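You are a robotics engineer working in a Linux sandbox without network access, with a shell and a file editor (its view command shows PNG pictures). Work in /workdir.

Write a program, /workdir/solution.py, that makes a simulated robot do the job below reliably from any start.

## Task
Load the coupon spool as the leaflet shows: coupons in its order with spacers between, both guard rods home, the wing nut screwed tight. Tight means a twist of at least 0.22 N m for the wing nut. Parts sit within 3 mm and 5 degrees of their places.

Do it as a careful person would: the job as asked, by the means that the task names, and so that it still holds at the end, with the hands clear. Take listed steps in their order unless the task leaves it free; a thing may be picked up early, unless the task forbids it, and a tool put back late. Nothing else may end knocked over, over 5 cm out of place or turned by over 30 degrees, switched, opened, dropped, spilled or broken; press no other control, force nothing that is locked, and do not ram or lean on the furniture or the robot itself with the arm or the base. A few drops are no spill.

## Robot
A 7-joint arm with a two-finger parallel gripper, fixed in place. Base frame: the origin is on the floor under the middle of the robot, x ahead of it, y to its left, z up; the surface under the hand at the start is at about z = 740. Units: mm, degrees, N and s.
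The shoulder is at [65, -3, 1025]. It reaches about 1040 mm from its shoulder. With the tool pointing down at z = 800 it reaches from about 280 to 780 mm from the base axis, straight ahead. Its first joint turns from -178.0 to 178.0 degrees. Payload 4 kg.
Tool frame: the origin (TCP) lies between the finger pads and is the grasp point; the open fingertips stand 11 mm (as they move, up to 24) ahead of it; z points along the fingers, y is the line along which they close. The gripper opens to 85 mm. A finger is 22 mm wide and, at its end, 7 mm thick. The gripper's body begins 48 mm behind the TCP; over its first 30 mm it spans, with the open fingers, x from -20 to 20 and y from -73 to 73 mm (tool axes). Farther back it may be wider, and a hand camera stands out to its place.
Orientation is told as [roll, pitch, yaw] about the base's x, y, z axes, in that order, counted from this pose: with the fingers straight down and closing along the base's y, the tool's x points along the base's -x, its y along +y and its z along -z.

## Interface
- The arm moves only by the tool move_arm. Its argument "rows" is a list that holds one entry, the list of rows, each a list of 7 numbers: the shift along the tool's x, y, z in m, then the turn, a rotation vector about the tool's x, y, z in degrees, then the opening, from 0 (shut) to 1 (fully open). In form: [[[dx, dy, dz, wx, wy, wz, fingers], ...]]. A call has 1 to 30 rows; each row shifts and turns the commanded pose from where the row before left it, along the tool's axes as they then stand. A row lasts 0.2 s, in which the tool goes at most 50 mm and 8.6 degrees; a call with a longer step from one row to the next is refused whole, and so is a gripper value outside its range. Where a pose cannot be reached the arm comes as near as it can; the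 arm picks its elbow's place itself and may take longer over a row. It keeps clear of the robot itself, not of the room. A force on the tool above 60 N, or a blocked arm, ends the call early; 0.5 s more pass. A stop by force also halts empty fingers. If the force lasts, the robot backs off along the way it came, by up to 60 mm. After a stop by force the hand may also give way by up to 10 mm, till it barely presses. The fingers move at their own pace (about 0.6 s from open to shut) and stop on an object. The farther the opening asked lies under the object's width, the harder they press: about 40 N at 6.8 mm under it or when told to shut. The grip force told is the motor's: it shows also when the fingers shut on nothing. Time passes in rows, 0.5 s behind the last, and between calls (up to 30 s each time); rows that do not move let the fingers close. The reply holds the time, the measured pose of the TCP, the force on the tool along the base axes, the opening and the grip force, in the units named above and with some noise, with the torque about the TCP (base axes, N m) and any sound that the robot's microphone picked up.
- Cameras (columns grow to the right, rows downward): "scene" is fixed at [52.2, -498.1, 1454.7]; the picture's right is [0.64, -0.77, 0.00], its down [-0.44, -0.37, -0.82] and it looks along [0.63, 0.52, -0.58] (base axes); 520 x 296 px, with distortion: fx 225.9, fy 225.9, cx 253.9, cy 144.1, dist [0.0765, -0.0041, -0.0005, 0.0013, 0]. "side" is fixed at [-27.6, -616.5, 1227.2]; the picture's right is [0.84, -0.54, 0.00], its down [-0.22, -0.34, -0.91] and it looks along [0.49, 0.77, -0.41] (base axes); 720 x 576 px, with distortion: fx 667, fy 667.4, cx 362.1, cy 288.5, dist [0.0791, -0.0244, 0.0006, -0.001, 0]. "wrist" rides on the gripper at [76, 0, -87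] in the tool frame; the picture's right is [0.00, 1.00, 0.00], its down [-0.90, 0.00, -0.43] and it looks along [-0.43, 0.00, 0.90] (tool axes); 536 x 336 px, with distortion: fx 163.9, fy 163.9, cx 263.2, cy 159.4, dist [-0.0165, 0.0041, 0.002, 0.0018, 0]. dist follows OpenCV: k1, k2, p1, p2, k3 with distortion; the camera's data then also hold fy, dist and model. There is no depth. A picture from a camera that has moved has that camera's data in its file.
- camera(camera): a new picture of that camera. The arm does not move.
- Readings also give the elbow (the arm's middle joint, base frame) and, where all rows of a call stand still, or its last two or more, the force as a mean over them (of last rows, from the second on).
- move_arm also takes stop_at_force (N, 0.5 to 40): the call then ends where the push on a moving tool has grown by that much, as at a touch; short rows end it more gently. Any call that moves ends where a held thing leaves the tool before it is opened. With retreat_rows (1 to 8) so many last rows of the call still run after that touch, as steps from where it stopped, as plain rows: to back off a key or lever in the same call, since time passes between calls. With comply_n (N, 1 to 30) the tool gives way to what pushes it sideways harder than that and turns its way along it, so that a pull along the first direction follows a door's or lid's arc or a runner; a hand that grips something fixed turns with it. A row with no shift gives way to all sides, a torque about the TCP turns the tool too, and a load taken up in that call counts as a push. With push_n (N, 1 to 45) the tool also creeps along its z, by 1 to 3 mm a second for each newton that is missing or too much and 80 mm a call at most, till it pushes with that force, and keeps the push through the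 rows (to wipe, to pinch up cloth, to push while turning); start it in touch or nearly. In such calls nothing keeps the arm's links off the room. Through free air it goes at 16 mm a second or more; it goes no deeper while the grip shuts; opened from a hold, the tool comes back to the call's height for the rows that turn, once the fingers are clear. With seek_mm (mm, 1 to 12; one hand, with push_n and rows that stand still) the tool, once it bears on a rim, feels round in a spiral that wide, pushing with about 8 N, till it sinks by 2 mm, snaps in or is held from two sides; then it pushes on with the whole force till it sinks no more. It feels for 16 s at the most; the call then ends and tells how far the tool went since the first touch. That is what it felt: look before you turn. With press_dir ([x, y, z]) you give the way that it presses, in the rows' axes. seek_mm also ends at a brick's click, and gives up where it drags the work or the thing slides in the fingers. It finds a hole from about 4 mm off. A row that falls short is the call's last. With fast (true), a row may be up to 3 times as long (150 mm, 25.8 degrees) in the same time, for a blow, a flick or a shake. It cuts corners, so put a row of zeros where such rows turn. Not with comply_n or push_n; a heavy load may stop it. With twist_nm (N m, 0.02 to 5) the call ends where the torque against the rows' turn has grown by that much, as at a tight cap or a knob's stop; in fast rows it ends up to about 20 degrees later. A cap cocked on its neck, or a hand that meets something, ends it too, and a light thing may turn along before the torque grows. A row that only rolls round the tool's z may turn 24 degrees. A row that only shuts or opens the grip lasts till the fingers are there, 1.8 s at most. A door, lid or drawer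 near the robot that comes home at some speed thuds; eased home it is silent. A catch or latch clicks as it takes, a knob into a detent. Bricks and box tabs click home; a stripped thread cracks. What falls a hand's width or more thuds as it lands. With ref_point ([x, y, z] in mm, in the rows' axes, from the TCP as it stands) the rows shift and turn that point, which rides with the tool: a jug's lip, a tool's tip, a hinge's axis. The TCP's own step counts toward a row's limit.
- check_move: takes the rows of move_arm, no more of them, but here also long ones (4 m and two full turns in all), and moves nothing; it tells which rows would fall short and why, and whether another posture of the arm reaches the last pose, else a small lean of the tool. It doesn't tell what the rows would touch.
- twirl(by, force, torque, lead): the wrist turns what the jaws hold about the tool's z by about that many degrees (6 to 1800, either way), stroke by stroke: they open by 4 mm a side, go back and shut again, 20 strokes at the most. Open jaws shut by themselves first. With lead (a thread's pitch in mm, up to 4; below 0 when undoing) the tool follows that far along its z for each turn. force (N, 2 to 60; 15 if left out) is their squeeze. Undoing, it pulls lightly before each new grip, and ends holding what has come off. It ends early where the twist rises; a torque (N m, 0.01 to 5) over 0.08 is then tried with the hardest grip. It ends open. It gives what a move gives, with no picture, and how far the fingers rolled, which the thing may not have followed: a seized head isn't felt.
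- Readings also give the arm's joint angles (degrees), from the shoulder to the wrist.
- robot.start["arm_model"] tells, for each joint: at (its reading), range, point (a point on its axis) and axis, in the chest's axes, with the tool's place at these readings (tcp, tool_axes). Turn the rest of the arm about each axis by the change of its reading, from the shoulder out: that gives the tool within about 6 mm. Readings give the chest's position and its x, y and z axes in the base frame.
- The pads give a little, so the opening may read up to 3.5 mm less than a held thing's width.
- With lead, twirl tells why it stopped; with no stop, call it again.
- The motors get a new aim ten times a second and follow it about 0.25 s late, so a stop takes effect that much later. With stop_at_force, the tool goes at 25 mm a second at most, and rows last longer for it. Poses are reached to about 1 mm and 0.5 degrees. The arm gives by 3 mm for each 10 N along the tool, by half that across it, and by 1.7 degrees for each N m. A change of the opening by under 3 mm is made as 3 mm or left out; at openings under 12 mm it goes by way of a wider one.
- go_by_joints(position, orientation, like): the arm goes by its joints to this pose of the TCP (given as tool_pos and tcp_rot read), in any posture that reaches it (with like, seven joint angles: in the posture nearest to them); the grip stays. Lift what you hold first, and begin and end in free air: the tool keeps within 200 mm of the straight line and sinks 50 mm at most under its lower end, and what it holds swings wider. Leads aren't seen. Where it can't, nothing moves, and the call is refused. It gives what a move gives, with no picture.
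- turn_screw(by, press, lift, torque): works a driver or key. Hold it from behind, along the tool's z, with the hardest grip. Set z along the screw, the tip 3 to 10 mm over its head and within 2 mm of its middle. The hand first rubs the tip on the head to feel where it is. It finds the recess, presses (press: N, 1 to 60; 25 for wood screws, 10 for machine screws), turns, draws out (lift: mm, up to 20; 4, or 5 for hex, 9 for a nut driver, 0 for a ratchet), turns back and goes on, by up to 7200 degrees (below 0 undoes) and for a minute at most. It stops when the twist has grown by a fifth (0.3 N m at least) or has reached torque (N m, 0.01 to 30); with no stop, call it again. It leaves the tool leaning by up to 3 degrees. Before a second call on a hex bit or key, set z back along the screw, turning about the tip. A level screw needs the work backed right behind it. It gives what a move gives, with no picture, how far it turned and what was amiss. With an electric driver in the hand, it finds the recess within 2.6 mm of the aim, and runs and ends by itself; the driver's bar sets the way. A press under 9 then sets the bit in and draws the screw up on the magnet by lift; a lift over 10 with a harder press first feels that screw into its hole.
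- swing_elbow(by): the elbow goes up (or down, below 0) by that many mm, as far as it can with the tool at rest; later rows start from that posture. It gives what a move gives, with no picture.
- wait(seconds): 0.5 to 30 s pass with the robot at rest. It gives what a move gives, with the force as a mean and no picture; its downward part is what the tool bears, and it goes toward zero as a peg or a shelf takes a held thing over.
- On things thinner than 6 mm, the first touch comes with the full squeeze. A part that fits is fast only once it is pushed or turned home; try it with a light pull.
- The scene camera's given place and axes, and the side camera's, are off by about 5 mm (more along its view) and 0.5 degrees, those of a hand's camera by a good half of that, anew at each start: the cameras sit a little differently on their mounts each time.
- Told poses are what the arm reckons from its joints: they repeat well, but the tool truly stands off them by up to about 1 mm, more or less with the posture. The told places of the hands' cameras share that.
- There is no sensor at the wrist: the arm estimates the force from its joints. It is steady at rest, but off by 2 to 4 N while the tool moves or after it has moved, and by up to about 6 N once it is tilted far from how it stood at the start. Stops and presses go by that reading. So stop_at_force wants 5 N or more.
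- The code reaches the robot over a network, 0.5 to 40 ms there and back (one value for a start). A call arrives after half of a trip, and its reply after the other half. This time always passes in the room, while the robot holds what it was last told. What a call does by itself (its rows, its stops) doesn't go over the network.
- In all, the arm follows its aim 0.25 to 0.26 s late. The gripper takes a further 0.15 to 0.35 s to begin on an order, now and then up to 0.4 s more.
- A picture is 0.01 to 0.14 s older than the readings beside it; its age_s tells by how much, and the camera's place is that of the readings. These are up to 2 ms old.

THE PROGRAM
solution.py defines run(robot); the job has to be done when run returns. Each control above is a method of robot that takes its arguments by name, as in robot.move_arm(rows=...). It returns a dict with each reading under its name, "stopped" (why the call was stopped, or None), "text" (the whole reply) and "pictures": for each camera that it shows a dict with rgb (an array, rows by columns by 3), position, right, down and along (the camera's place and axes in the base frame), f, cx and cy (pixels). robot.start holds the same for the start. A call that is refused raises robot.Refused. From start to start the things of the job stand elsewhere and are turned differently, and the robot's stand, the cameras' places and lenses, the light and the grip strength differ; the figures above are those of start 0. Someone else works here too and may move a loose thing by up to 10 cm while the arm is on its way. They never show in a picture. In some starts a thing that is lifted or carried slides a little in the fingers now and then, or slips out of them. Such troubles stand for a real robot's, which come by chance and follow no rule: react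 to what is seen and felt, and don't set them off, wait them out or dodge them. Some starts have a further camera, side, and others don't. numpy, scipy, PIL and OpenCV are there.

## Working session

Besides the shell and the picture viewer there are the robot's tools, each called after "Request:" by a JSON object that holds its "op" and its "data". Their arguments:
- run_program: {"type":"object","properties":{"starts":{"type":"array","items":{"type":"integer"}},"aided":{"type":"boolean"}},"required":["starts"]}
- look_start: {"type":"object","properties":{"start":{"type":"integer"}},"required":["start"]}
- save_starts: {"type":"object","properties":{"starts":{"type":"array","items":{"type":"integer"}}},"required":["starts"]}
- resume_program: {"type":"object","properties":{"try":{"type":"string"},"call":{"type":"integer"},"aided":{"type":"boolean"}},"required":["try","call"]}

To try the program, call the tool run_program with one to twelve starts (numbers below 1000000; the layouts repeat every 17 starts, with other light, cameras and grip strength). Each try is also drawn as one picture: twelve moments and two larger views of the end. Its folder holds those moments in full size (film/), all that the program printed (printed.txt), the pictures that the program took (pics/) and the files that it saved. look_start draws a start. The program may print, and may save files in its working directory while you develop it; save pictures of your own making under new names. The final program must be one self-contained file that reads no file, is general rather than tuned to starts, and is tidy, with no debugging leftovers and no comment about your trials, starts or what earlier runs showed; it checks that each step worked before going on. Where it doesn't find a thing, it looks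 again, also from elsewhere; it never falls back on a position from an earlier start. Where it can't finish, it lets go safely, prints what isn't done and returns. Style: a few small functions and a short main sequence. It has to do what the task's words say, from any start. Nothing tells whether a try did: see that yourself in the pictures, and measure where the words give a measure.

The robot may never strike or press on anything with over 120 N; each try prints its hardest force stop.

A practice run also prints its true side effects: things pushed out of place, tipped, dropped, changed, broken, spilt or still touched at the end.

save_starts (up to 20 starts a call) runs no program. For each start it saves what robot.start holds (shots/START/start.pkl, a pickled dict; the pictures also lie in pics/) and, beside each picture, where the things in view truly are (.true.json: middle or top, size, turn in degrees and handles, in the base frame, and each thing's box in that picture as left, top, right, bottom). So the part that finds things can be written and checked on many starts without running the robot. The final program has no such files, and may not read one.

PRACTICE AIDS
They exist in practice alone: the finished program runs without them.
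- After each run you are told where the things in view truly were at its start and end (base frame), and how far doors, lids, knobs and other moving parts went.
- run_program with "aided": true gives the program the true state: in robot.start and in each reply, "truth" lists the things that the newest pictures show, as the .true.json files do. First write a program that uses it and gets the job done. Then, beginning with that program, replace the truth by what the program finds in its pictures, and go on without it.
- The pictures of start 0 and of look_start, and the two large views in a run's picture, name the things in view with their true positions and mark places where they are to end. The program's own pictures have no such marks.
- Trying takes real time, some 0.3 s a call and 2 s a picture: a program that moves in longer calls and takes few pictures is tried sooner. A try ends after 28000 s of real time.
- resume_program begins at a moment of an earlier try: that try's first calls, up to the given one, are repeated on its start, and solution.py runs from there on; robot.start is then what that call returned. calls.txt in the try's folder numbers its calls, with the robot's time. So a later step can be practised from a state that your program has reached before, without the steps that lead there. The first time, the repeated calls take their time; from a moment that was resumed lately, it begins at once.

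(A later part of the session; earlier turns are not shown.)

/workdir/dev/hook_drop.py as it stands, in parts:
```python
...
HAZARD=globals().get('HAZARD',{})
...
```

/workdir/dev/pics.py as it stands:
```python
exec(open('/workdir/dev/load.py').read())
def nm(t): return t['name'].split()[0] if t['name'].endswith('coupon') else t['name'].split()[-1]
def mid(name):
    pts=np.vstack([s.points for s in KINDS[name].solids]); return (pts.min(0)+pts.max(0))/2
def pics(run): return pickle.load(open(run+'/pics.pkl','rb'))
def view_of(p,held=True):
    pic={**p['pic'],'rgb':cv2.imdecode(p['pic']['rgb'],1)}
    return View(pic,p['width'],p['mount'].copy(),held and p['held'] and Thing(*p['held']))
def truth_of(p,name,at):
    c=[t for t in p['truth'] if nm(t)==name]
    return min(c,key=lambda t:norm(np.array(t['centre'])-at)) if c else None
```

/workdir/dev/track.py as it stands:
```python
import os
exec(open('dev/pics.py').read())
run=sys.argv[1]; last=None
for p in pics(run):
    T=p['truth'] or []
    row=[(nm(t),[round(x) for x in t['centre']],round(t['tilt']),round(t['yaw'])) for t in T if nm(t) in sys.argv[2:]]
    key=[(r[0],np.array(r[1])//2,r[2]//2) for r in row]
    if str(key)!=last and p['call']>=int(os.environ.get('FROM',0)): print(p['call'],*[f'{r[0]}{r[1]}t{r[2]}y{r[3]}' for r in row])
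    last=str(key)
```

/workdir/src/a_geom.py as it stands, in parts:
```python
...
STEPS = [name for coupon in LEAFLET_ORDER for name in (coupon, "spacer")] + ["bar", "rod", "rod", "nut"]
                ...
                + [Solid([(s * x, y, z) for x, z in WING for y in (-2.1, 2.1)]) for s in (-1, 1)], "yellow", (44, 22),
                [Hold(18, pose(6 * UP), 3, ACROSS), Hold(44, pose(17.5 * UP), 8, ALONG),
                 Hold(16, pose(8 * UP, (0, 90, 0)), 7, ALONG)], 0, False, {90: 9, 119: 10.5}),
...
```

```bash
cd /workdir && for s in 136 137 138 139 140 141 144 150 151; do echo "== $s"; awk '/> fit_part nut/{f=1} /> tighten/{f=0} f' runs/045_start$s/log.txt | grep -E '^\[[0-9]+\] (< plan|> rearr|PRINT|found nut)' | cut -c1-80 | tr '\n' '|' | sed 's/array//g; s/  */ /g'; echo;  FROM=275 python3 dev/track.py runs/045_start$s nut | head -8 | tr '\n' ' '; echo; done
```

```text
== 136
[322] < plan_grip (44, ([ 0. , 0. , 17.5]), 180, -8, 16, 0)|[333] PRINT DROP nut at [424. -29. 888.] from base [ -51. -139.]|[333] PRINT Trouble with the nut: staged|[363] found nut[427, -28, 740] |[368] < plan_grip (44, ([ 0. , 0. , 17.5]), 180, -8, 16, 0)|
335 nut[427, -28, 752]t0y-6 379 nut[501, 154, 937]t1y99 382 nut[475, 111, 916]t1y100 388 nut[475, 111, 895]t0y100 441 nut[475, 111, 893]t0y-79 489 nut[475, 111, 891]t0y102 538 nut[475, 111, 889]t0y-91 657 nut[475, 111, 887]t0y94 
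== 137
[321] < plan_grip (44, ([ 0. , 0. , 17.5]), 180, 0, 16, 0)|[331] PRINT DROP nut at [575. 358. 887.] from base [108. -11.]|[331] PRINT Trouble with the nut: staged|[361] found nut[576, 359, 740] |[366] < plan_grip (44, ([ 0. , 0. , 17.5]), 180, 0, 16, 0)|
333 nut[577, 359, 752]t0y26 377 nut[442, 413, 937]t0y129 380 nut[468, 369, 915]t1y129 386 nut[468, 369, 895]t0y129 440 nut[468, 369, 893]t0y-65 488 nut[468, 369, 891]t0y116 536 nut[468, 369, 889]t0y-62 664 nut[468, 369, 887]t0y125 
== 138
[278] < plan_grip (18, ([0., 0., 6.]), 270, 0, 16, 0)|[288] PRINT DROP nut at [630. -71. 952.] from base [ -4. -90.]|[288] PRINT Trouble with the nut: staged|[317] found nut[647, -102, 740] |[322] < plan_grip (44, ([ 0. , 0. , 17.5]), 180, 0, 16, 0)|
292 nut[646, -104, 752]t0y9 333 nut[590, -6, 937]t0y91 336 nut[635, 20, 915]t1y91 342 nut[634, 19, 895]t0y91 396 nut[634, 19, 893]t0y-103 444 nut[634, 19, 891]t0y77 492 nut[634, 19, 889]t0y-102 611 nut[634, 19, 887]t0y82 
== 139
[277] < plan_grip (18, ([0., 0., 6.]), 270, 0, 16, 0)|[287] PRINT DROP nut at [491. 360. 882.] from base [ 85. -67.]|[287] PRINT Trouble with the nut: staged|[317] found nut[559, 398, 749]L |[322] < plan_grip (44, ([ 0. , 0. , 17.5]), 180, -16, 16, 0)|[332] > rearrange|[337] < plan_grip (18, ([0., 0., 6.]), 90, 0, 16, 0)|
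290 nut[559, 387, 749]t90y-177 339 nut[434, 249, 752]t0y32 347 nut[363, 453, 937]t0y45 350 nut[407, 428, 914]t1y44 356 nut[406, 428, 895]t0y44 403 nut[406, 428, 893]t0y-44 468 nut[406, 428, 891]t0y-55 516 nut[406, 428, 889]t0y127 
== 140
[275] < plan_grip (18, ([0., 0., 6.]), 270, 0, 16, 0)|[285] PRINT DROP nut at [657. 342. 882.] from base [ 97. -50.]|[285] PRINT Trouble with the nut: staged|[314] found nut[664, 345, 740] |[319] < plan_grip (44, ([ 0. , 0. , 17.5]), 180, 0, 16, 0)|
288 nut[665, 345, 752]t0y12 330 nut[536, 435, 938]t0y132 333 nut[562, 392, 916]t1y133 339 nut[561, 392, 895]t0y133 393 nut[561, 392, 893]t0y-60 441 nut[561, 392, 891]t0y122 490 nut[561, 392, 889]t0y-71 618 nut[561, 392, 887]t0y124 
== 141
[318] < plan_grip (18, ([0., 0., 6.]), 270, 0, 16, 0)|[328] PRINT DROP nut at [547. 339. 952.] from base [ 45. -91.]|[328] PRINT Trouble with the nut: staged|[357] found nut[492, 258, 753]L |[362] < plan_grip (44, ([ 0. , 0. , 17.5]), 180, -40, 16, 0)|[372] > rearrange|[377] < plan_grip (18, ([0., 0., 6.]), 90, 0, 16, 0)|
331 nut[490, 248, 748]t119y-10 379 nut[621, 198, 752]t0y179 387 nut[478, 474, 937]t0y-131 390 nut[502, 431, 916]t0y-130 396 nut[502, 430, 895]t0y-130 444 nut[502, 430, 893]t0y126 508 nut[502, 430, 891]t0y131 556 nut[502, 430, 889]t0y-43 
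== 144
[279] < plan_grip (44, ([ 0. , 0. , 17.5]), 180, -24, 16, 0)|[288] > rearrange|[290] PRINT DROP nut at [559. 310. 881.] from base [115. -86.]|[290] PRINT Trouble with the nut: staged|[319] found nut[560, 313, 753]L |[324] < plan_grip (44, ([ 0. , 0. , 17.5]), 180, -40, 16, 0)|[334] > rearrange|[335] PRINT Trouble with the nut: the part slipped out of the fingers|[368] found nut[548, 275, 753]L |[373] < plan_grip (44, ([ 0. , 0. , 17.5]), 0, 0, 16, 0)|[383] > rearrange|[386] PRINT Trouble with the nut: the part slipped out of the fingers|[416] found nut[382, 229, 753]L |[421] < plan_grip (44, ([ 0. , 0. , 17.5]), 180, -40, 16, 0)|[431] > rearrange|[436] < plan_grip (18, ([0., 0., 6.]), 90, 0, 16, 0)|
293 nut[556, 304, 748]t119y-23 338 nut[547, 286, 748]t119y1 389 nut[388, 221, 748]t119y-148 438 nut[563, 190, 752]t0y5 446 nut[393, 396, 933]t0y43 449 nut[443, 396, 913]t1y44 455 nut[443, 397, 895]t0y44 503 nut[443, 397, 893]t0y-59 
== 150
[279] < plan_grip (44, ([ 0. , 0. , 17.5]), 180, -24, 16, 0)|[287] > rearrange|[289] PRINT DROP nut at [559. 242. 880.] from base [ 139. -173.]|[289] PRINT Trouble with the nut: staged|[318] found nut[562, 235, 749]L |[323] < plan_grip (44, ([ 0. , 0. , 17.5]), 180, -24, 16, 0)|[331] > rearrange|[336] < plan_grip (18, ([0., 0., 6.]), 90, 0, 16, 0)|
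291 nut[561, 246, 749]t90y-174 338 nut[560, 193, 752]t0y180 346 nut[396, 458, 937]t0y-137 349 nut[420, 415, 915]t0y-136 355 nut[420, 415, 895]t0y-136 404 nut[420, 415, 893]t0y134 469 nut[420, 415, 891]t0y123 517 nut[420, 415, 889]t0y-54 
== 151
[281] < plan_grip (44, ([ 0. , 0. , 17.5]), 180, -8, 16, 0)|[290] > rearrange|[294] < plan_grip (18, ([0., 0., 6.]), 90, 0, 16, 0)|[304] PRINT DROP nut at [522. 277. 953.] from base [ 51. -155.]|[304] PRINT Trouble with the nut: staged|[333] found nut[569, 187, 749]L |[338] < plan_grip (44, ([ 0. , 0. , 17.5]), 180, -24, 16, 0)|[348] PRINT Trouble with the nut: the nut was not gripped squarely|[379] found nut[573, 185, 749]L |[384] < plan_grip (44, ([ 0. , 0. , 17.5]), 180, -16, 16, 0)|[390] < plan_grip (44, ([ 0. , 0. , 17.5]), 180, -16, 16, 0)|[398] PRINT Trouble with the nut: the part slipped out of the fingers|[428] found nut[585, 187, 749]L |[433] < plan_grip (44, ([ 0. , 0. , 17.5]), 180, -24, 16, 0)|[443] > rearrange|[448] < plan_grip (18, ([0., 0., 6.]), 90, 0, 16, 0)|
296 nut[559, 185, 752]t0y-180 307 nut[563, 176, 749]t90y156 351 nut[567, 174, 749]t90y154 402 nut[578, 176, 749]t90y147 450 nut[560, 195, 752]t0y0 458 nut[446, 388, 937]t0y37 461 nut[470, 432, 914]t0y38 467 nut[471, 432, 895]t0y38 
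```

```bash
cd /workdir && awk -F'[][]' '($2>=338 && $2<=348) || ($2>=384 && $2<=398)' runs/045_start151/log.txt | cut -c1-200;  awk -F'[][]' '($2>=324 && $2<=335) || ($2>=373 && $2<=386)' runs/045_start144/log.txt | cut -c1-200 | grep -vE 'q (base|holder)'
```

```text
[338]   q bar 0.84 at [471.38 432.52 865.5 ] tilt 0.0 yaw 22.9 err [ 0.38  0.52 -0.49] true tilt 0 yaw -157.0 
[338]   q base 0.94 at [471.61 431.58 740.  ] tilt 0.0 yaw 23.1 err [ 0.62 -0.42  6.75] true tilt 0 yaw 23.0 
[338]   q nut 0.28 at [469.03 432.78 883.  ] tilt 0.0 yaw 16.9 err [-93.97 256.78 145.3 ] true tilt 90 yaw 156.0 
[338] < confirm False
[338] > pick nut
[338] > plan_grip nut
[338] < plan_grip (44, array([ 0. ,  0. , 17.5]), 180, -24, 16, 0)
[339]     mv 30  [518.2, 196.9, 939.9] [0.3, -21.7, 89.6] F [-0.4, 2.8, 2.5] T -0.15 w 85.2 0.0 j [30, 30, 29, 95, -41, 64, -74] t 564.1 
[340]     mv 6  [559.4, 166.3, 939.9] [0.0, -23.9, 66.4] F [-2.2, 1.0, -1.1] T -0.24 w 85.2 0.0 j [29, 29, 34, 98, -47, 56, -87] t 565.8 
[341]     mv swing_elbow {'by': 100} [559.4, 166.3, 940.1] [0.0, -23.9, 66.4] F [-0.9, 2.0, -0.6] T -0.32 w 85.2 0.1 j [23, 28, 24, 98, -42, 53, -91] t 566.9 
[342]   q nut 0.64 at [567.89 186.7  749.  ] tilt 89.7 yaw -21.7 err [0.7  0.21 0.07] true tilt 90 yaw 156.0 
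[342]   q nut 0.67 at [567.91 186.67 749.  ] tilt 89.4 yaw -19.5 err [1.13 0.02 0.12] true tilt 90 yaw 156.0 
[342]   q base 0.91 at [472.4  432.37 740.  ] tilt 0.0 yaw 23.2 err [1.4  0.37 6.75] true tilt 0 yaw 23.0 
[342]   q holder 0.88 at [704.43 251.98 740.  ] tilt 0.0 yaw -83.7 err [ 0.43  0.98 -0.  ] true tilt 0 yaw -84.0 
[343]     mv 6  [559.0, 165.4, 797.8] [0.0, -23.8, 68.0] F [-1.0, 2.3, 1.0] T -0.23 w 60.0 0.0 j [15, 42, 14, 105, -57, 37, -70] t 569.5 
[344]   q nut 0.67 at [568.16 186.9  749.  ] tilt 88.9 yaw -22.8 err [0.72 0.51 0.22] true tilt 90 yaw 156.0 
[344]   q nut 0.56 at [567.72 187.03 749.  ] tilt 88.8 yaw -19.5 err [0.93 0.39 0.23] true tilt 90 yaw 156.0 
[345]     mv 2  [559.2, 165.8, 793.4] [0.0, -23.8, 67.1] F [-1.5, 1.5, 1.2] T -0.14 w 60.0 0.1 j [15, 42, 13, 105, -58, 36, -70] t 571.1 
[346]     mv 7 {'stop_at_force': 7} [559.1, 165.8, 765.6] [0.0, -23.8, 67.1] F [-0.4, 0.1, 3.7] T 0.01 w 60.0 0.1 j [13, 45, 11, 106, -61, 32, -66] t 573.0 
[347]     mv 1  [560.4, 165.3, 770.6] [0.1, -24.4, 67.0] F [-0.7, 0.9, 8.6] T -0.18 w 36.0 9.5 j [13, 45, 11, 106, -61, 33, -66] t 574.7 
[348]     mv 1  [560.6, 165.2, 772.5] [0.2, -24.4, 67.0] F [-0.8, 1.8, 0.4] T -0.32 w 60.0 0.1 j [13, 45, 11, 105, -61, 34, -66] t 576.6 
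[348] PRINT Trouble with the nut: the nut was not gripped squarely
[348] > survey 2
[384]   q bar 0.80 at [471.17 432.37 865.5 ] tilt 0.0 yaw 22.9 err [ 0.17  0.37 -0.49] true tilt 0 yaw -157.0 
[384]   q base 0.93 at [471.55 431.48 740.  ] tilt 0.0 yaw 23.1 err [ 0.55 -0.52  6.75] true tilt 0 yaw 23.0 
[384]   q nut 0.28 at [468.8  432.76 883.  ] tilt 0.0 yaw 17.5 err [-98.2  258.76 145.3 ] true tilt 90 yaw 154.0 
[384] < confirm False
[384] > pick nut
[384] > plan_grip nut
[384] < plan_grip (44, array([ 0. ,  0. , 17.5]), 180, -16, 16, 0)
[385]     mv 30  [545.5, 186.2, 938.9] [0.0, -14.9, 84.8] F [-2.0, 1.5, -0.2] T -0.12 w 84.8 0.1 j [38, 34, 41, 89, -40, 67, -80] t 650.0 
[386]     mv 5  [565.7, 165.7, 938.9] [-0.1, -16.0, 69.2] F [-1.8, 0.3, 1.1] T -0.06 w 84.8 0.0 j [38, 34, 44, 91, -43, 64, -91] t 651.5 
[387]     mv swing_elbow {'by': 100} [565.8, 165.4, 938.7] [-0.1, -16.0, 69.2] F [0.8, -0.5, 2.3] T 0.1 w 84.8 0.2 j [27, 31, 27, 90, -33, 58, -98] t 652.9 
[388]   q nut 0.75 at [573.29 184.02 749.  ] tilt 88.3 yaw -30.4 err [0.62 0.25 0.34] true tilt 90 yaw 154.0 
[388]   q holder 0.87 at [704.29 251.71 740.  ] tilt 0.0 yaw -83.7 err [ 0.29  0.71 -0.  ] true tilt 0 yaw -84.0 
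[389]     mv 6  [562.7, 165.7, 797.0] [0.0, -15.8, 59.8] F [-0.8, 0.5, -0.2] T -0.07 w 60.0 0.1 j [25, 42, 21, 102, -46, 37, -93] t 654.8 
[390]   q nut 0.78 at [572.61 184.41 749.  ] tilt 88.9 yaw -27.4 err [0.47 0.35 0.22] true tilt 90 yaw 154.0 
[390] > plan_grip nut
[390] < plan_grip (44, array([ 0. ,  0. , 17.5]), 180, -16, 16, 0)
[391]     mv 8  [562.9, 165.2, 939.2] [0.0, -16.1, 62.7] F [0.3, 2.0, 1.1] T -0.19 w 84.0 0.2 j [30, 30, 29, 93, -34, 56, -104] t 657.2 
[392]     mv swing_elbow {'by': 100} [563.1, 165.3, 938.8] [0.0, -16.1, 62.7] F [0.7, 1.6, -0.3] T -0.15 w 84.0 0.0 j [22, 29, 16, 92, -26, 53, -110] t 658.5 
[393]   q nut 0.76 at [572.93 184.6  749.  ] tilt 89.4 yaw -26.1 err [0.99 0.43 0.12] true tilt 90 yaw 154.0 
[393]   q holder 0.86 at [704.61 251.8  740.  ] tilt 0.0 yaw -83.7 err [ 0.61  0.8  -0.  ] true tilt 0 yaw -84.0 
[394]     mv 6  [563.3, 165.3, 796.7] [0.2, -16.0, 63.7] F [-1.2, 2.4, 1.1] T -0.27 w 60.0 0.1 j [16, 42, 8, 100, -34, 34, -99] t 660.3 
[395]   q nut 0.79 at [572.5  184.68 749.  ] tilt 89.7 yaw -25.5 err [0.65 0.48 0.06] true tilt 90 yaw 154.0 
[396]     mv 2  [563.3, 165.6, 792.9] [0.2, -16.0, 64.2] F [-0.5, 2.7, 0.3] T -0.12 w 60.0 0.1 j [15, 42, 7, 100, -34, 33, -98] t 661.4 
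[397]     mv 7 {'stop_at_force': 7} [563.4, 165.2, 765.1] [0.2, -15.9, 64.2] F [-2.4, -0.1, -1.0] T -0.09 w 60.0 0.1 j [14, 45, 6, 101, -36, 30, -96] t 663.3 
[398]     mv 1  [564.6, 165.5, 769.0] [-0.5, -16.0, 64.5] F [-0.1, 0.3, -2.1] T -0.01 w 36.0 0.4 j [14, 44, 6, 101, -36, 29, -96] t 665.8 STOP stopped in row 1: the held thing left the tool; the comma
[398] PRINT Trouble with the nut: the part slipped out of the fingers
[398] > survey 3
[324]   q bar 0.81 at [443.   397.52 865.5 ] tilt 0.0 yaw -16.0 err [ 0.    0.52 -0.49] true tilt 0 yaw 164.0 
[324]   q nut 0.31 at [443.2  397.39 883.  ] tilt 0.0 yaw -41.5 err [-112.8    93.39  146.3 ] true tilt 119 yaw -23.0 
[324] < confirm False
[324] > pick nut
[324] > plan_grip nut
[324] < plan_grip (44, array([ 0. ,  0. , 17.5]), 180, -40, 16, 0)
[325]     mv 30  [476.4, 130.0, 940.3] [0.0, -0.1, 90.2] F [0.9, 0.6, 1.4] T -0.06 w 84.6 0.2 j [44, 26, 38, 99, -18, 62, -90] t 543.6 
[326]     mv 13  [549.8, 288.8, 940.8] [0.0, -39.7, 66.5] F [2.6, -1.8, -0.2] T 0.19 w 84.6 0.0 j [30, 29, 22, 106, -71, 44, -74] t 546.8 
[327]     mv swing_elbow {'by': 100} [549.8, 288.7, 940.8] [0.0, -39.7, 66.5] F [2.6, -1.9, 0.0] T 0.19 w 84.6 0.1 j [30, 29, 22, 106, -71, 44, -74] t 547.6 
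[328]   q nut 0.88 at [560.48 313.59 753.41] tilt 119.8 yaw -21.9 err [ 0.73  0.53 -0.21] true tilt 119 yaw -23.0 
[329]     mv 6  [550.4, 288.5, 797.0] [0.3, -40.1, 67.8] F [2.1, -2.5, 1.4] T 0.34 w 60.1 0.1 j [24, 46, 15, 111, -96, 42, -41] t 549.7 
[330]   q nut 0.67 at [560.15 313.71 753.41] tilt 120.5 yaw -21.1 err [ 0.47  0.7  -0.33] true tilt 119 yaw -23.0 
[330]   q nut 0.64 at [560.75 313.27 753.41] tilt 120.4 yaw -23.4 err [ 0.64  0.42 -0.3 ] true tilt 119 yaw -23.0 
[331]     mv 2  [550.5, 289.1, 793.2] [0.2, -40.2, 68.7] F [3.6, -2.2, 0.6] T 0.45 w 60.1 0.1 j [24, 47, 15, 110, -96, 42, -41] t 552.0 
[332]     mv 7 {'stop_at_force': 7} [550.6, 289.6, 764.7] [-0.3, -39.8, 69.0] F [2.3, -3.2, -0.8] T 0.37 w 60.1 0.2 j [24, 50, 15, 110, -101, 42, -35] t 554.1 
[333]     mv 1  [550.7, 289.4, 764.6] [-0.3, -39.8, 69.0] F [2.2, -3.1, 0.0] T 0.36 w 44.1 24.3 j [24, 50, 15, 110, -101, 42, -35] t 555.7 
[334]     mv 7  [550.5, 288.4, 810.3] [-0.3, -39.8, 69.0] F [1.1, -3.5, 0.3] T 0.18 w 44.1 25.2 j [25, 44, 16, 110, -93, 42, -44] t 557.6 
[334] > rearrange
[335]     mv 30  [549.3, 289.3, 932.6] [-0.4, -39.8, 69.3] F [2.3, -2.4, -0.7] T 0.2 w 36.3 0.1 j [28, 30, 21, 106, -71, 46, -70] t 561.2 STOP stopped in row 4: the held thing left the tool; the comma
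[335]   TEXT ['heard: thud']
[335] PRINT Trouble with the nut: the part slipped out of the fingers
[335] > survey 2
[373]   q bar 0.81 at [442.87 397.66 865.5 ] tilt 0.0 yaw -16.0 err [-0.13  0.66 -0.49] true tilt 0 yaw 164.0 
[373]   q nut 0.35 at [440.99 397.01 883.  ] tilt 0.0 yaw -42.3 err [-106.01  111.01  146.3 ] true tilt 119 yaw 1.0 
[373] < confirm False
[373] > pick nut
[373] > plan_grip nut
[373] < plan_grip (44, array([ 0. ,  0. , 17.5]), 0, 0, 16, 0)
[374]     mv 30  [547.0, 290.4, 936.0] [0.0, 0.2, 90.6] F [0.3, -0.2, 0.3] T -0.01 w 85.0 0.1 j [51, 44, 40, 70, -27, 76, -101] t 639.0 
[375]     mv 3  [547.1, 290.2, 935.9] [0.0, 0.2, 90.8] F [0.4, 0.1, 0.6] T 0.01 w 85.0 0.1 j [51, 44, 40, 70, -27, 76, -101] t 640.1 
[376]     mv swing_elbow {'by': 100} [547.3, 290.1, 936.2] [0.0, 0.2, 90.8] F [-0.4, -0.9, 2.1] T -0.26 w 85.0 0.0 j [43, 41, 24, 70, -16, 73, -109] t 641.5 
[377]   q nut 0.78 at [547.47 274.99 753.41] tilt 117.9 yaw -176.6 err [-0.3  -1.06  0.11] true tilt 119 yaw 1.0 
[378]     mv 6  [546.8, 290.0, 795.2] [0.0, -0.2, 93.3] F [0.5, 0.3, -0.2] T -0.11 w 60.5 0.0 j [41, 50, 20, 79, -19, 54, -103] t 643.5 
[379]   q nut 0.73 at [547.1  275.31 753.41] tilt 118.6 yaw -177.9 err [-0.44 -0.78 -0.01] true tilt 119 yaw 1.0 
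[380]     mv 2  [546.6, 290.1, 790.9] [0.1, -0.2, 92.3] F [1.0, -0.6, 2.2] T -0.01 w 60.5 0.0 j [42, 51, 20, 80, -20, 53, -104] t 644.6 
[381]     mv 7 {'stop_at_force': 7} [546.1, 290.8, 763.1] [0.0, -0.2, 92.3] F [1.9, -0.4, 1.5] T -0.13 w 60.5 0.1 j [41, 53, 19, 80, -20, 50, -103] t 646.6 
[382]     mv 1  [546.1, 290.8, 763.2] [0.0, -0.2, 91.8] F [1.7, 0.3, -0.4] T -0.11 w 44.1 24.8 j [41, 53, 20, 80, -21, 50, -104] t 647.7 
[383]     mv 7  [546.4, 290.8, 808.4] [0.0, -0.2, 91.8] F [-0.3, 0.4, -2.7] T -0.07 w 44.1 25.1 j [42, 49, 21, 79, -19, 55, -105] t 649.6 
[383] > rearrange
[384]     mv 30  [371.3, 237.2, 951.0] [0.0, -23.2, -67.9] F [1.2, -1.0, -0.6] T -0.18 w 44.1 25.3 j [37, 27, -22, 98, 29, 74, 41] t 657.8 
[385]     mv 7  [380.2, 239.6, 812.1] [0.0, -24.0, -60.2] F [2.4, -0.9, 0.1] T -0.26 w 44.1 24.2 j [41, 40, -18, 108, 42, 54, 32] t 659.7 
[386]     mv 10 {'stop_at_force': 7} [380.5, 239.8, 781.5] [-0.1, -24.1, -59.9] F [2.1, 0.3, 0.8] T -0.2 w 35.1 0.1 j [42, 43, -16, 108, 45, 51, 29] t 661.3 STOP stopped in row 7: the held thing left 
[386] PRINT Trouble with the nut: the part slipped out of the fingers
[386] > survey 3
```

```bash
cd /workdir && sed -i 's/Hold(44, pose(17.5 \* UP), 8, ALONG)/Hold(44, pose(13.5 * UP), 8, ALONG)/' src/a_geom.py && python3 dev/test_plan.py | sed 's/: .*| nut/: nut/' | grep nut | cut -c1-100; timeout 250 python3 dev/test_plan2.py nut; cat > dev/st.py <<'EOF'
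SPAN=(100,300); SEED=2; HAZARD={n:0 for n in STEPS}|{'nut':0.75}
EOF
dev/build.sh hook_log st hook_drop
```

```text
0: nutH L-8/-8 s-88/-5 W 16s
1: nutH L0/-0 s-98/-3 W 9s
4: nut L0/-0 s-19/4 pull26 14s
6: nut L8/8 s-3/-2 11s
8: nutH L-24 s-155/100 j[68 67] t2 15s
9: nutH L0 s52/-75 j[-70  63] t52 15s
10: nutH L-8/-8 s-86/-1 W 8s
11: nutH L-8/-8 s-59/9 W 8s
14: nutH L-24 s60/100 j[68 67] t4 15s
15: nutH L-8 s97/100 j[68 67] t24 15s
nutH L-24 s79/-105 j[-60  74] t2 3s | nutH L-16 s122/93 j[70 67] t10 4s | nutH L8 s1/65 j[-21  45] tinf -> nutH L-24 s-87/104 j[65 68] t6 7s | nutH L-8 s11/-63 j[43 44] tinf -> nutH L-24 s70/119 j[52 74] t6 6s | nutH L8 s-2/-112 j[-55  69] tinf -> nutH L0 s77/93 j[64 46] tinf -> nutH L-24 s-7/-104 j[-65  68] t21 7s | nutH L8 s60/98 j[63 75] t72 4s | nutH L-8 s-67/57 j[-48  37] tinf -> nutH L-24 s-64/142 j[32 96] t6 5s | nutH L-24 s-144/-110 j[-60  70] t2 4s | nutH L-8 s-159/8 j[ 0 27] tinf -> nutH L-24 s-64/100 j[68 67] t2 7s | nutH L-8 s120/-75 j[-70  63] t24 4s | nutH L-8 s-87/67 j[-14  32] tinf -> nutH L-24 s-88/114 j[56 72] t2 7s | nutH L-8 s-43/115 j[-25  18] tinf -> nutH L-24 s-45/-98 j[-64  73] t2 8s | nutH L-8 s-95/-68 j[12 37] tinf -> nutH L-24 s89/100 j[68 67] t2 6s | nutH L-40 s-75/123 j[48 77] t18 3s | nutH L0 s-7/69 j[-35  41] tinf -> nutH L-24 s-75/100 j[68 67] t6 6s | nutH L-40 s137/100 j[68 67] t18 5s | nutH L0 s29/-72 j[34 44] tinf -> nutH L-24 s74/108 j[62 69] t6 6s
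1568 solution.py
```

Request:
{"op": "run_program", "data": {"starts": [153,154,161,162,163,164,167,168,178,179], "aided": true}}

```text
start 153: the program ran to its end; ended at 853 s after 609 calls; force stops 0; side effects: none; picture: runs/046_start153/film.png
truly, at the start (base frame, mm): spool base middle [475.0, 111.0, 817.0], turned -95.0 degrees; copper disc coupon middle [442.0, 294.0, 764.0], turned 98.0 degrees; spool spacer middle [302.0, 62.0, 747.0], turned 104.0 degrees; scaled disc coupon middle [554.0, 397.0, 764.0], turned 98.0 degrees; spool spacer middle [364.0, 30.0, 747.0], turned 80.0 degrees; brass disc coupon middle [388.0, 373.0, 764.0], turned 98.0 degrees; spool spacer middle [283.0, -127.0, 747.0], turned 113.0 degrees; coated disc coupon middle [525.0, 305.0, 764.0], turned 98.0 degrees; spool spacer middle [288.0, -57.0, 747.0], turned 94.0 degrees; aluminium disc coupon middle [471.0, 385.0, 764.0], turned 98.0 degrees; spool spacer middle [424.0, -128.0, 747.0], turned -120.0 degrees; top bar middle [572.0, 23.0, 745.0], turned -94.0 degrees; guard rod middle [499.0, -121.0, 818.0], turned 80.0 degrees; guard rod middle [489.0, -180.0, 818.0], turned 80.0 degrees; wing nut middle [425.0, -26.0, 752.0], turned -6.0 degrees; rod holder middle [493.0, -149.0, 760.0], turned -100.0 degrees
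truly, at the end (base frame, mm): spool base middle [476.0, 111.0, 817.0], turned -103.0 degrees; copper disc coupon middle [476.0, 112.0, 773.0], turned 62.0 degrees; spool spacer middle [476.0, 112.0, 801.0], turned 93.0 degrees; scaled disc coupon middle [476.0, 111.0, 792.0], turned 61.0 degrees; spool spacer middle [476.0, 111.0, 783.0], turned 84.0 degrees; brass disc coupon middle [476.0, 112.0, 811.0], turned 53.0 degrees; spool spacer middle [476.0, 111.0, 858.0], turned 141.0 degrees; coated disc coupon middle [476.0, 112.0, 830.0], turned 67.0 degrees; spool spacer middle [477.0, 111.0, 839.0], turned 108.0 degrees; aluminium disc coupon middle [476.0, 112.0, 849.0], turned 52.0 degrees; spool spacer middle [477.0, 111.0, 820.0], turned 43.0 degrees; top bar middle [476.0, 111.0, 870.0], turned -104.0 degrees; guard rod middle [461.0, 53.0, 819.0], turned 87.0 degrees; guard rod middle [490.0, 170.0, 819.0], turned 118.0 degrees; wing nut middle [476.0, 111.0, 887.0], turned -42.0 degrees; coupon peg board middle [477.0, 342.0, 754.0], turned -82.0 degrees
The spool is loaded and its nut is tight.

start 154: the program ran to its end; ended at 1007 s after 714 calls; force stops 0; side effects: none; picture: runs/046_start154/film.png
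truly, at the start (base frame, mm): spool base middle [468.0, 369.0, 817.0], turned 54.0 degrees; copper disc coupon middle [305.0, 532.0, 764.0], turned 104.0 degrees; spool spacer middle [487.0, 127.0, 747.0], turned 100.0 degrees; scaled disc coupon middle [406.0, 647.0, 764.0], turned 104.0 degrees; spool spacer middle [614.0, 225.0, 747.0], turned 105.0 degrees; brass disc coupon middle [243.0, 605.0, 764.0], turned 104.0 degrees; spool spacer middle [701.0, 122.0, 747.0], turned 148.0 degrees; coated disc coupon middle [387.0, 553.0, 764.0], turned 104.0 degrees; spool spacer middle [649.0, 277.0, 747.0], turned 143.0 degrees; aluminium disc coupon middle [325.0, 626.0, 764.0], turned 104.0 degrees; spool spacer middle [560.0, 279.0, 747.0], turned 159.0 degrees; top bar middle [381.0, 254.0, 745.0], turned 135.0 degrees; guard rod middle [754.0, 272.0, 818.0], turned 108.0 degrees; guard rod middle [772.0, 215.0, 818.0], turned 108.0 degrees; wing nut middle [576.0, 357.0, 752.0], turned 26.0 degrees; coupon peg board middle [335.0, 585.0, 754.0], turned -76.0 degrees
truly, at the end (base frame, mm): spool base middle [468.0, 369.0, 817.0], turned 38.0 degrees; copper disc coupon middle [468.0, 368.0, 773.0], turned 66.0 degrees; spool spacer middle [468.0, 369.0, 839.0], turned 109.0 degrees; scaled disc coupon middle [468.0, 369.0, 792.0], turned 65.0 degrees; spool spacer middle [468.0, 369.0, 820.0], turned 113.0 degrees; brass disc coupon middle [468.0, 369.0, 811.0], turned 52.0 degrees; spool spacer middle [468.0, 369.0, 858.0], turned 156.0 degrees; coated disc coupon middle [469.0, 369.0, 830.0], turned 66.0 degrees; spool spacer middle [468.0, 369.0, 801.0], turned 140.0 degrees; aluminium disc coupon middle [468.0, 369.0, 849.0], turned 65.0 degrees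; spool spacer middle [468.0, 369.0, 783.0], turned 147.0 degrees; top bar middle [469.0, 369.0, 870.0], turned -142.0 degrees; guard rod middle [422.0, 332.0, 819.0], turned 113.0 degrees; guard rod middle [515.0, 407.0, 819.0], turned 111.0 degrees; wing nut middle [468.0, 369.0, 887.0], turned -109.0 degrees; leaflet middle [754.0, 590.0, 873.0], turned -46.0 degrees
Trouble with the nut: staged
Trouble with the rod check: the base is not where it was
The spool is loaded and its nut is tight.

start 161: the program ran to its end; ended at 1155 s after 761 calls; force stops 0; side effects: none; picture: runs/046_start161/film.png
truly, at the start (base frame, mm): spool base middle [443.0, 397.0, 817.0], turned 164.0 degrees; copper disc coupon middle [248.0, 487.0, 764.0], turned 113.0 degrees; spool spacer middle [368.0, 177.0, 747.0], turned 134.0 degrees; scaled disc coupon middle [331.0, 615.0, 764.0], turned 113.0 degrees; spool spacer middle [419.0, 217.0, 747.0], turned 109.0 degrees; brass disc coupon middle [176.0, 550.0, 764.0], turned 113.0 degrees; spool spacer middle [545.0, 81.0, 747.0], turned 162.0 degrees; coated disc coupon middle [325.0, 519.0, 764.0], turned 113.0 degrees; spool spacer middle [428.0, 159.0, 747.0], turned 108.0 degrees; aluminium disc coupon middle [254.0, 582.0, 764.0], turned 113.0 degrees; spool spacer middle [499.0, 100.0, 747.0], turned 52.0 degrees; top bar middle [294.0, 265.0, 745.0], turned -61.0 degrees; guard rod middle [661.0, 310.0, 818.0], turned 145.0 degrees; guard rod middle [710.0, 276.0, 818.0], turned 145.0 degrees; wing nut middle [564.0, 320.0, 749.0], turned -24.0 degrees; rod holder middle [684.0, 293.0, 760.0], turned -35.0 degrees
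truly, at the end (base frame, mm): spool base middle [443.0, 398.0, 817.0], turned 161.0 degrees; copper disc coupon middle [443.0, 397.0, 773.0], turned 62.0 degrees; spool spacer middle [443.0, 397.0, 801.0], turned 143.0 degrees; scaled disc coupon middle [444.0, 398.0, 792.0], turned 104.0 degrees; spool spacer middle [444.0, 398.0, 783.0], turned 119.0 degrees; brass disc coupon middle [443.0, 398.0, 811.0], turned 70.0 degrees; spool spacer middle [443.0, 397.0, 858.0], turned -114.0 degrees; coated disc coupon middle [443.0, 398.0, 830.0], turned 93.0 degrees; spool spacer middle [444.0, 397.0, 820.0], turned 115.0 degrees; aluminium disc coupon middle [443.0, 397.0, 849.0], turned 70.0 degrees; spool spacer middle [444.0, 397.0, 839.0], turned 74.0 degrees; top bar middle [443.0, 398.0, 870.0], turned 160.0 degrees; guard rod middle [500.0, 377.0, 819.0], turned 158.0 degrees; guard rod middle [387.0, 418.0, 819.0], turned 159.0 degrees; wing nut middle [443.0, 398.0, 887.0], turned 85.0 degrees; coupon peg board middle [270.0, 543.0, 754.0], turned -67.0 degrees
Trouble with the spacer: the spacer is not where it was
Trouble with the spacer: the part slipped out of the fingers
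Trouble with the nut: staged
The spool is loaded and its nut is tight.

start 162: the program ran to its end; ended at 960 s after 676 calls; force stops 0; side effects: none; picture: runs/046_start162/film.png
truly, at the start (base frame, mm): spool base middle [539.0, 416.0, 817.0], turned -127.0 degrees; copper disc coupon middle [278.0, 452.0, 764.0], turned 127.0 degrees; spool spacer middle [447.0, 219.0, 747.0], turned 144.0 degrees; scaled disc coupon middle [326.0, 596.0, 764.0], turned 127.0 degrees; spool spacer middle [427.0, 165.0, 747.0], turned 148.0 degrees; brass disc coupon middle [192.0, 495.0, 764.0], turned 127.0 degrees; spool spacer middle [629.0, 67.0, 747.0], turned 147.0 degrees; coated disc coupon middle [345.0, 503.0, 764.0], turned 127.0 degrees; spool spacer middle [593.0, 212.0, 747.0], turned 80.0 degrees; aluminium disc coupon middle [259.0, 546.0, 764.0], turned 127.0 degrees; spool spacer middle [522.0, 83.0, 747.0], turned -3.0 degrees; top bar middle [350.0, 285.0, 745.0], turned 111.0 degrees; guard rod middle [699.0, 245.0, 818.0], turned 128.0 degrees; guard rod middle [735.0, 198.0, 818.0], turned 128.0 degrees; wing nut middle [658.0, 373.0, 749.0], turned 174.0 degrees; rod holder middle [715.0, 222.0, 760.0], turned -52.0 degrees
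truly, at the end (base frame, mm): spool base middle [539.0, 416.0, 817.0], turned -132.0 degrees; copper disc coupon middle [539.0, 416.0, 773.0], turned 86.0 degrees; spool spacer middle [539.0, 416.0, 801.0], turned 147.0 degrees; scaled disc coupon middle [538.0, 416.0, 792.0], turned 94.0 degrees; spool spacer middle [539.0, 415.0, 820.0], turned 152.0 degrees; brass disc coupon middle [540.0, 415.0, 811.0], turned 94.0 degrees; spool spacer middle [539.0, 416.0, 858.0], turned 180.0 degrees; coated disc coupon middle [539.0, 416.0, 830.0], turned 97.0 degrees; spool spacer middle [539.0, 415.0, 783.0], turned 68.0 degrees; aluminium disc coupon middle [540.0, 416.0, 849.0], turned 84.0 degrees; spool spacer middle [539.0, 416.0, 839.0], turned 12.0 degrees; top bar middle [539.0, 415.0, 870.0], turned 48.0 degrees; guard rod middle [499.0, 370.0, 819.0], turned 166.0 degrees; guard rod middle [579.0, 460.0, 819.0], turned 140.0 degrees; wing nut middle [539.0, 416.0, 887.0], turned -94.0 degrees; leaflet middle [819.0, 503.0, 873.0], turned -48.0 degrees
Trouble with the rod: the part slipped out of the fingers
The spool is loaded and its nut is tight.

start 163: the program ran to its end; ended at 931 s after 676 calls; force stops 0; side effects: none; picture: runs/046_start163/film.png
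truly, at the start (base frame, mm): spool base middle [417.0, 342.0, 817.0], turned 28.0 degrees; copper disc coupon middle [195.0, 380.0, 764.0], turned 132.0 degrees; spool spacer middle [381.0, 118.0, 747.0], turned 124.0 degrees; scaled disc coupon middle [231.0, 528.0, 764.0], turned 132.0 degrees; spool spacer middle [451.0, 116.0, 747.0], turned 145.0 degrees; brass disc coupon middle [106.0, 415.0, 764.0], turned 132.0 degrees; spool spacer middle [418.0, 74.0, 747.0], turned 136.0 degrees; coated disc coupon middle [257.0, 436.0, 764.0], turned 132.0 degrees; spool spacer middle [497.0, 219.0, 747.0], turned -62.0 degrees; aluminium disc coupon middle [169.0, 472.0, 764.0], turned 132.0 degrees; spool spacer middle [516.0, 177.0, 747.0], turned -128.0 degrees; top bar middle [302.0, 205.0, 745.0], turned 81.0 degrees; guard rod middle [643.0, 221.0, 818.0], turned 98.0 degrees; guard rod middle [651.0, 161.0, 818.0], turned 98.0 degrees; wing nut middle [479.0, 274.0, 752.0], turned 37.0 degrees; banana plug middle [641.0, -170.0, 746.0], turned 135.0 degrees
truly, at the end (base frame, mm): spool base middle [418.0, 340.0, 817.0], turned 22.0 degrees; copper disc coupon middle [418.0, 340.0, 773.0], turned 91.0 degrees; spool spacer middle [417.0, 340.0, 820.0], turned 155.0 degrees; scaled disc coupon middle [418.0, 340.0, 792.0], turned 97.0 degrees; spool spacer middle [418.0, 340.0, 839.0], turned 164.0 degrees; brass disc coupon middle [417.0, 340.0, 811.0], turned 77.0 degrees; spool spacer middle [417.0, 340.0, 858.0], turned 156.0 degrees; coated disc coupon middle [417.0, 341.0, 830.0], turned 106.0 degrees; spool spacer middle [418.0, 340.0, 783.0], turned -108.0 degrees; aluminium disc coupon middle [417.0, 340.0, 849.0], turned 95.0 degrees; spool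 spacer middle [418.0, 340.0, 802.0], turned -111.0 degrees; top bar middle [417.0, 340.0, 870.0], turned 21.0 degrees; guard rod middle [474.0, 363.0, 819.0], turned 107.0 degrees; guard rod middle [362.0, 319.0, 819.0], turned 114.0 degrees; wing nut middle [418.0, 340.0, 887.0], turned -13.0 degrees; coupon peg board middle [198.0, 440.0, 754.0], turned -48.0 degrees
Trouble with the nut: staged
The spool is loaded and its nut is tight.

start 164: the program ran to its end; ended at 1021 s after 710 calls; force stops 0; side effects: none; picture: runs/046_start164/film.png
truly, at the start (base frame, mm): spool base middle [384.0, 365.0, 817.0], turned -76.0 degrees; copper disc coupon middle [210.0, 425.0, 764.0], turned 136.0 degrees; spool spacer middle [354.0, 140.0, 747.0], turned 142.0 degrees; scaled disc coupon middle [236.0, 575.0, 764.0], turned 136.0 degrees; spool spacer middle [385.0, 112.0, 747.0], turned 134.0 degrees; brass disc coupon middle [119.0, 454.0, 764.0], turned 136.0 degrees; spool spacer middle [493.0, 92.0, 747.0], turned -62.0 degrees; coated disc coupon middle [269.0, 485.0, 764.0], turned 136.0 degrees; spool spacer middle [403.0, 195.0, 747.0], turned 142.0 degrees; aluminium disc coupon middle [177.0, 514.0, 764.0], turned 136.0 degrees; spool spacer middle [443.0, 118.0, 747.0], turned 140.0 degrees; top bar middle [290.0, 286.0, 745.0], turned 134.0 degrees; guard rod middle [547.0, 173.0, 818.0], turned 141.0 degrees; guard rod middle [594.0, 136.0, 818.0], turned 141.0 degrees; wing nut middle [485.0, 290.0, 752.0], turned 62.0 degrees; coupon peg board middle [208.0, 485.0, 754.0], turned -44.0 degrees
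truly, at the end (base frame, mm): spool base middle [384.0, 365.0, 817.0], turned -77.0 degrees; copper disc coupon middle [384.0, 366.0, 773.0], turned 97.0 degrees; spool spacer middle [384.0, 366.0, 801.0], turned -167.0 degrees; scaled disc coupon middle [384.0, 366.0, 792.0], turned 100.0 degrees; spool spacer middle [384.0, 365.0, 820.0], turned 160.0 degrees; brass disc coupon middle [383.0, 365.0, 811.0], turned 101.0 degrees; spool spacer middle [383.0, 365.0, 858.0], turned -22.0 degrees; coated disc coupon middle [384.0, 366.0, 830.0], turned 116.0 degrees; spool spacer middle [384.0, 365.0, 783.0], turned 157.0 degrees; aluminium disc coupon middle [383.0, 365.0, 849.0], turned 100.0 degrees; spool spacer middle [384.0, 365.0, 839.0], turned 180.0 degrees; top bar middle [384.0, 366.0, 870.0], turned 102.0 degrees; guard rod middle [396.0, 306.0, 819.0], turned 162.0 degrees; guard rod middle [371.0, 424.0, 819.0], turned 178.0 degrees; wing nut middle [384.0, 365.0, 887.0], turned -94.0 degrees; leaflet middle [522.0, 581.0, 873.0], turned -32.0 degrees
Trouble with the nut: staged
Trouble with the nut: the nut is not where it was
The spool is loaded and its nut is tight.

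start 167: the program ran to its end; ended at 874 s after 635 calls; force stops 0; side effects: none; picture: runs/046_start167/film.png
truly, at the start (base frame, mm): spool base middle [420.0, 415.0, 817.0], turned 119.0 degrees; copper disc coupon middle [259.0, 515.0, 764.0], turned 143.0 degrees; spool spacer middle [379.0, 243.0, 747.0], turned 103.0 degrees; scaled disc coupon middle [267.0, 668.0, 764.0], turned 143.0 degrees; spool spacer middle [378.0, 175.0, 747.0], turned -54.0 degrees; brass disc coupon middle [165.0, 534.0, 764.0], turned 143.0 degrees; spool spacer middle [602.0, 103.0, 747.0], turned 126.0 degrees; coated disc coupon middle [310.0, 582.0, 764.0], turned 143.0 degrees; spool spacer middle [419.0, 191.0, 747.0], turned -133.0 degrees; aluminium disc coupon middle [216.0, 601.0, 764.0], turned 143.0 degrees; spool spacer middle [623.0, 175.0, 747.0], turned 150.0 degrees; top bar middle [154.0, 378.0, 745.0], turned 141.0 degrees; guard rod middle [684.0, 319.0, 818.0], turned 115.0 degrees; guard rod middle [710.0, 264.0, 818.0], turned 115.0 degrees; wing nut middle [560.0, 230.0, 749.0], turned -173.0 degrees; banana plug middle [676.0, -134.0, 746.0], turned 135.0 degrees
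truly, at the end (base frame, mm): spool base middle [420.0, 415.0, 817.0], turned 119.0 degrees; copper disc coupon middle [420.0, 415.0, 773.0], turned 102.0 degrees; spool spacer middle [420.0, 415.0, 783.0], turned 112.0 degrees; scaled disc coupon middle [420.0, 415.0, 792.0], turned 104.0 degrees; spool spacer middle [421.0, 415.0, 820.0], turned -47.0 degrees; brass disc coupon middle [420.0, 415.0, 811.0], turned 106.0 degrees; spool spacer middle [420.0, 415.0, 858.0], turned 157.0 degrees; coated disc coupon middle [420.0, 414.0, 830.0], turned 126.0 degrees; spool spacer middle [421.0, 415.0, 802.0], turned -119.0 degrees; aluminium disc coupon middle [420.0, 414.0, 849.0], turned 108.0 degrees; spool spacer middle [421.0, 415.0, 839.0], turned 177.0 degrees; top bar middle [420.0, 415.0, 870.0], turned 118.0 degrees; guard rod middle [449.0, 362.0, 819.0], turned 140.0 degrees; guard rod middle [392.0, 468.0, 819.0], turned 149.0 degrees; wing nut middle [420.0, 415.0, 887.0], turned 115.0 degrees; coupon peg board middle [250.0, 575.0, 754.0], turned -37.0 degrees
The spool is loaded and its nut is tight.

start 168: the program ran to its end; ended at 947 s after 677 calls; force stops 0; side effects: none; picture: runs/046_start168/film.png
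truly, at the start (base frame, mm): spool base middle [471.0, 432.0, 817.0], turned 23.0 degrees; copper disc coupon middle [247.0, 532.0, 764.0], turned 114.0 degrees; spool spacer middle [394.0, 155.0, 747.0], turned 103.0 degrees; scaled disc coupon middle [327.0, 662.0, 764.0], turned 114.0 degrees; spool spacer middle [488.0, 122.0, 747.0], turned 141.0 degrees; brass disc coupon middle [174.0, 593.0, 764.0], turned 114.0 degrees; spool spacer middle [566.0, 210.0, 747.0], turned 89.0 degrees; coated disc coupon middle [324.0, 566.0, 764.0], turned 114.0 degrees; spool spacer middle [465.0, 212.0, 747.0], turned 153.0 degrees; aluminium disc coupon middle [250.0, 627.0, 764.0], turned 114.0 degrees; spool spacer middle [580.0, 132.0, 747.0], turned 159.0 degrees; top bar middle [328.0, 295.0, 745.0], turned -87.0 degrees; guard rod middle [702.0, 280.0, 818.0], turned 96.0 degrees; guard rod middle [708.0, 221.0, 818.0], turned 96.0 degrees; wing nut middle [496.0, 270.0, 749.0], turned -137.0 degrees; coupon peg board middle [268.0, 588.0, 754.0], turned -66.0 degrees
truly, at the end (base frame, mm): spool base middle [471.0, 431.0, 817.0], turned 21.0 degrees; copper disc coupon middle [470.0, 431.0, 773.0], turned 88.0 degrees; spool spacer middle [471.0, 431.0, 820.0], turned 120.0 degrees; scaled disc coupon middle [471.0, 431.0, 792.0], turned 105.0 degrees; spool spacer middle [471.0, 430.0, 839.0], turned 172.0 degrees; brass disc coupon middle [471.0, 430.0, 811.0], turned 86.0 degrees; spool spacer middle [471.0, 431.0, 802.0], turned 122.0 degrees; coated disc coupon middle [471.0, 431.0, 830.0], turned 104.0 degrees; spool spacer middle [470.0, 431.0, 783.0], turned 165.0 degrees; aluminium disc coupon middle [471.0, 430.0, 849.0], turned 85.0 degrees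; spool spacer middle [471.0, 431.0, 858.0], turned -170.0 degrees; top bar middle [471.0, 431.0, 870.0], turned -160.0 degrees; guard rod middle [527.0, 451.0, 819.0], turned 120.0 degrees; guard rod middle [414.0, 410.0, 819.0], turned 123.0 degrees; wing nut middle [471.0, 431.0, 887.0], turned 98.0 degrees; coupon peg board middle [267.0, 588.0, 754.0], turned -66.0 degrees
Trouble with the nut: staged
The spool is loaded and its nut is tight.

start 178: the program ran to its end; ended at 880 s after 500 calls; force stops 0; side effects: none; picture: runs/046_start178/film.png
truly, at the start (base frame, mm): spool base middle [443.0, 397.0, 817.0], turned 164.0 degrees; copper disc coupon middle [248.0, 487.0, 764.0], turned 113.0 degrees; spool spacer middle [368.0, 177.0, 747.0], turned 134.0 degrees; scaled disc coupon middle [331.0, 615.0, 764.0], turned 113.0 degrees; spool spacer middle [419.0, 217.0, 747.0], turned 109.0 degrees; brass disc coupon middle [176.0, 550.0, 764.0], turned 113.0 degrees; spool spacer middle [545.0, 81.0, 747.0], turned 162.0 degrees; coated disc coupon middle [325.0, 519.0, 764.0], turned 113.0 degrees; spool spacer middle [428.0, 159.0, 747.0], turned 108.0 degrees; aluminium disc coupon middle [254.0, 582.0, 764.0], turned 113.0 degrees; spool spacer middle [499.0, 100.0, 747.0], turned 52.0 degrees; top bar middle [294.0, 265.0, 745.0], turned -61.0 degrees; guard rod middle [661.0, 310.0, 818.0], turned 145.0 degrees; guard rod middle [710.0, 276.0, 818.0], turned 145.0 degrees; wing nut middle [564.0, 320.0, 749.0], turned -24.0 degrees; coupon peg board middle [270.0, 543.0, 754.0], turned -67.0 degrees
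truly, at the end (base frame, mm): spool base middle [443.0, 397.0, 817.0], turned 164.0 degrees; copper disc coupon middle [443.0, 398.0, 773.0], turned 75.0 degrees; spool spacer middle [443.0, 397.0, 802.0], turned -165.0 degrees; scaled disc coupon middle [443.0, 397.0, 792.0], turned 107.0 degrees; spool spacer middle [444.0, 397.0, 783.0], turned 119.0 degrees; brass disc coupon middle [276.0, 522.0, 752.0], turned 123.0 degrees; spool spacer middle [545.0, 81.0, 747.0], turned 162.0 degrees; coated disc coupon middle [444.0, 397.0, 811.0], turned 79.0 degrees; spool spacer middle [443.0, 397.0, 821.0], turned 135.0 degrees; aluminium disc coupon middle [254.0, 582.0, 764.0], turned 113.0 degrees; spool spacer middle [499.0, 100.0, 747.0], turned 52.0 degrees; top bar middle [294.0, 265.0, 745.0], turned -61.0 degrees; guard rod middle [661.0, 310.0, 818.0], turned 145.0 degrees; guard rod middle [710.0, 276.0, 818.0], turned 145.0 degrees; wing nut middle [564.0, 320.0, 749.0], turned -24.0 degrees; leaflet middle [645.0, 615.0, 873.0], turned -47.0 degrees
Trouble with the brass: the part slipped out of the fingers
Trouble with the coated: the coated was not found
Trouble with the coated: the coated was not found
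Trouble with the coated: the coated was not found
Trouble with the coated: the coated was not found
Trouble with the coated: the coated was not found
Trouble with the coated: the coated was not found
Trouble with the coated: the coated was not found
Trouble with the coated: the coated was not found
Trouble with the coated: the coated was not found
Trouble with the coated: the coated was not found
Not done: coated, spacer, aluminium, spacer, bar, rod, rod, nut, tightening, rod check; the coated could not be done.

start 179: the program ran to its end; ended at 1292 s after 864 calls; force stops 0; side effects: none; picture: runs/046_start179/film.png
truly, at the start (base frame, mm): spool base middle [539.0, 416.0, 817.0], turned -127.0 degrees; copper disc coupon middle [278.0, 452.0, 764.0], turned 127.0 degrees; spool spacer middle [447.0, 219.0, 747.0], turned 144.0 degrees; scaled disc coupon middle [326.0, 596.0, 764.0], turned 127.0 degrees; spool spacer middle [427.0, 165.0, 747.0], turned 148.0 degrees; brass disc coupon middle [192.0, 495.0, 764.0], turned 127.0 degrees; spool spacer middle [629.0, 67.0, 747.0], turned 147.0 degrees; coated disc coupon middle [345.0, 503.0, 764.0], turned 127.0 degrees; spool spacer middle [593.0, 212.0, 747.0], turned 80.0 degrees; aluminium disc coupon middle [259.0, 546.0, 764.0], turned 127.0 degrees; spool spacer middle [522.0, 83.0, 747.0], turned -3.0 degrees; top bar middle [350.0, 285.0, 745.0], turned 111.0 degrees; guard rod middle [699.0, 245.0, 818.0], turned 128.0 degrees; guard rod middle [735.0, 198.0, 818.0], turned 128.0 degrees; wing nut middle [658.0, 373.0, 749.0], turned 174.0 degrees; coupon peg board middle [285.0, 511.0, 754.0], turned -53.0 degrees
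truly, at the end (base frame, mm): spool base middle [538.0, 416.0, 817.0], turned -130.0 degrees; copper disc coupon middle [538.0, 416.0, 773.0], turned 93.0 degrees; spool spacer middle [538.0, 417.0, 801.0], turned 155.0 degrees; scaled disc coupon middle [538.0, 417.0, 792.0], turned 86.0 degrees; spool spacer middle [537.0, 416.0, 820.0], turned 152.0 degrees; brass disc coupon middle [537.0, 416.0, 811.0], turned 88.0 degrees; spool spacer middle [538.0, 417.0, 858.0], turned 180.0 degrees; coated disc coupon middle [537.0, 416.0, 830.0], turned 96.0 degrees; spool spacer middle [538.0, 416.0, 783.0], turned 61.0 degrees; aluminium disc coupon middle [537.0, 416.0, 849.0], turned 84.0 degrees; spool spacer middle [538.0, 416.0, 839.0], turned 13.0 degrees; top bar middle [538.0, 416.0, 870.0], turned 49.0 degrees; guard rod middle [499.0, 371.0, 819.0], turned 138.0 degrees; guard rod middle [577.0, 462.0, 819.0], turned 139.0 degrees; wing nut middle [538.0, 416.0, 887.0], turned -101.0 degrees; leaflet middle [819.0, 503.0, 873.0], turned -48.0 degrees
Trouble with the spacer: the spacer is not where it was
Trouble with the nut: the part slipped out of the fingers
Trouble with the nut: staged
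Trouble with the nut: the part slipped out of the fingers
Trouble with the nut: the part slipped out of the fingers
The spool is loaded and its nut is tight.
```

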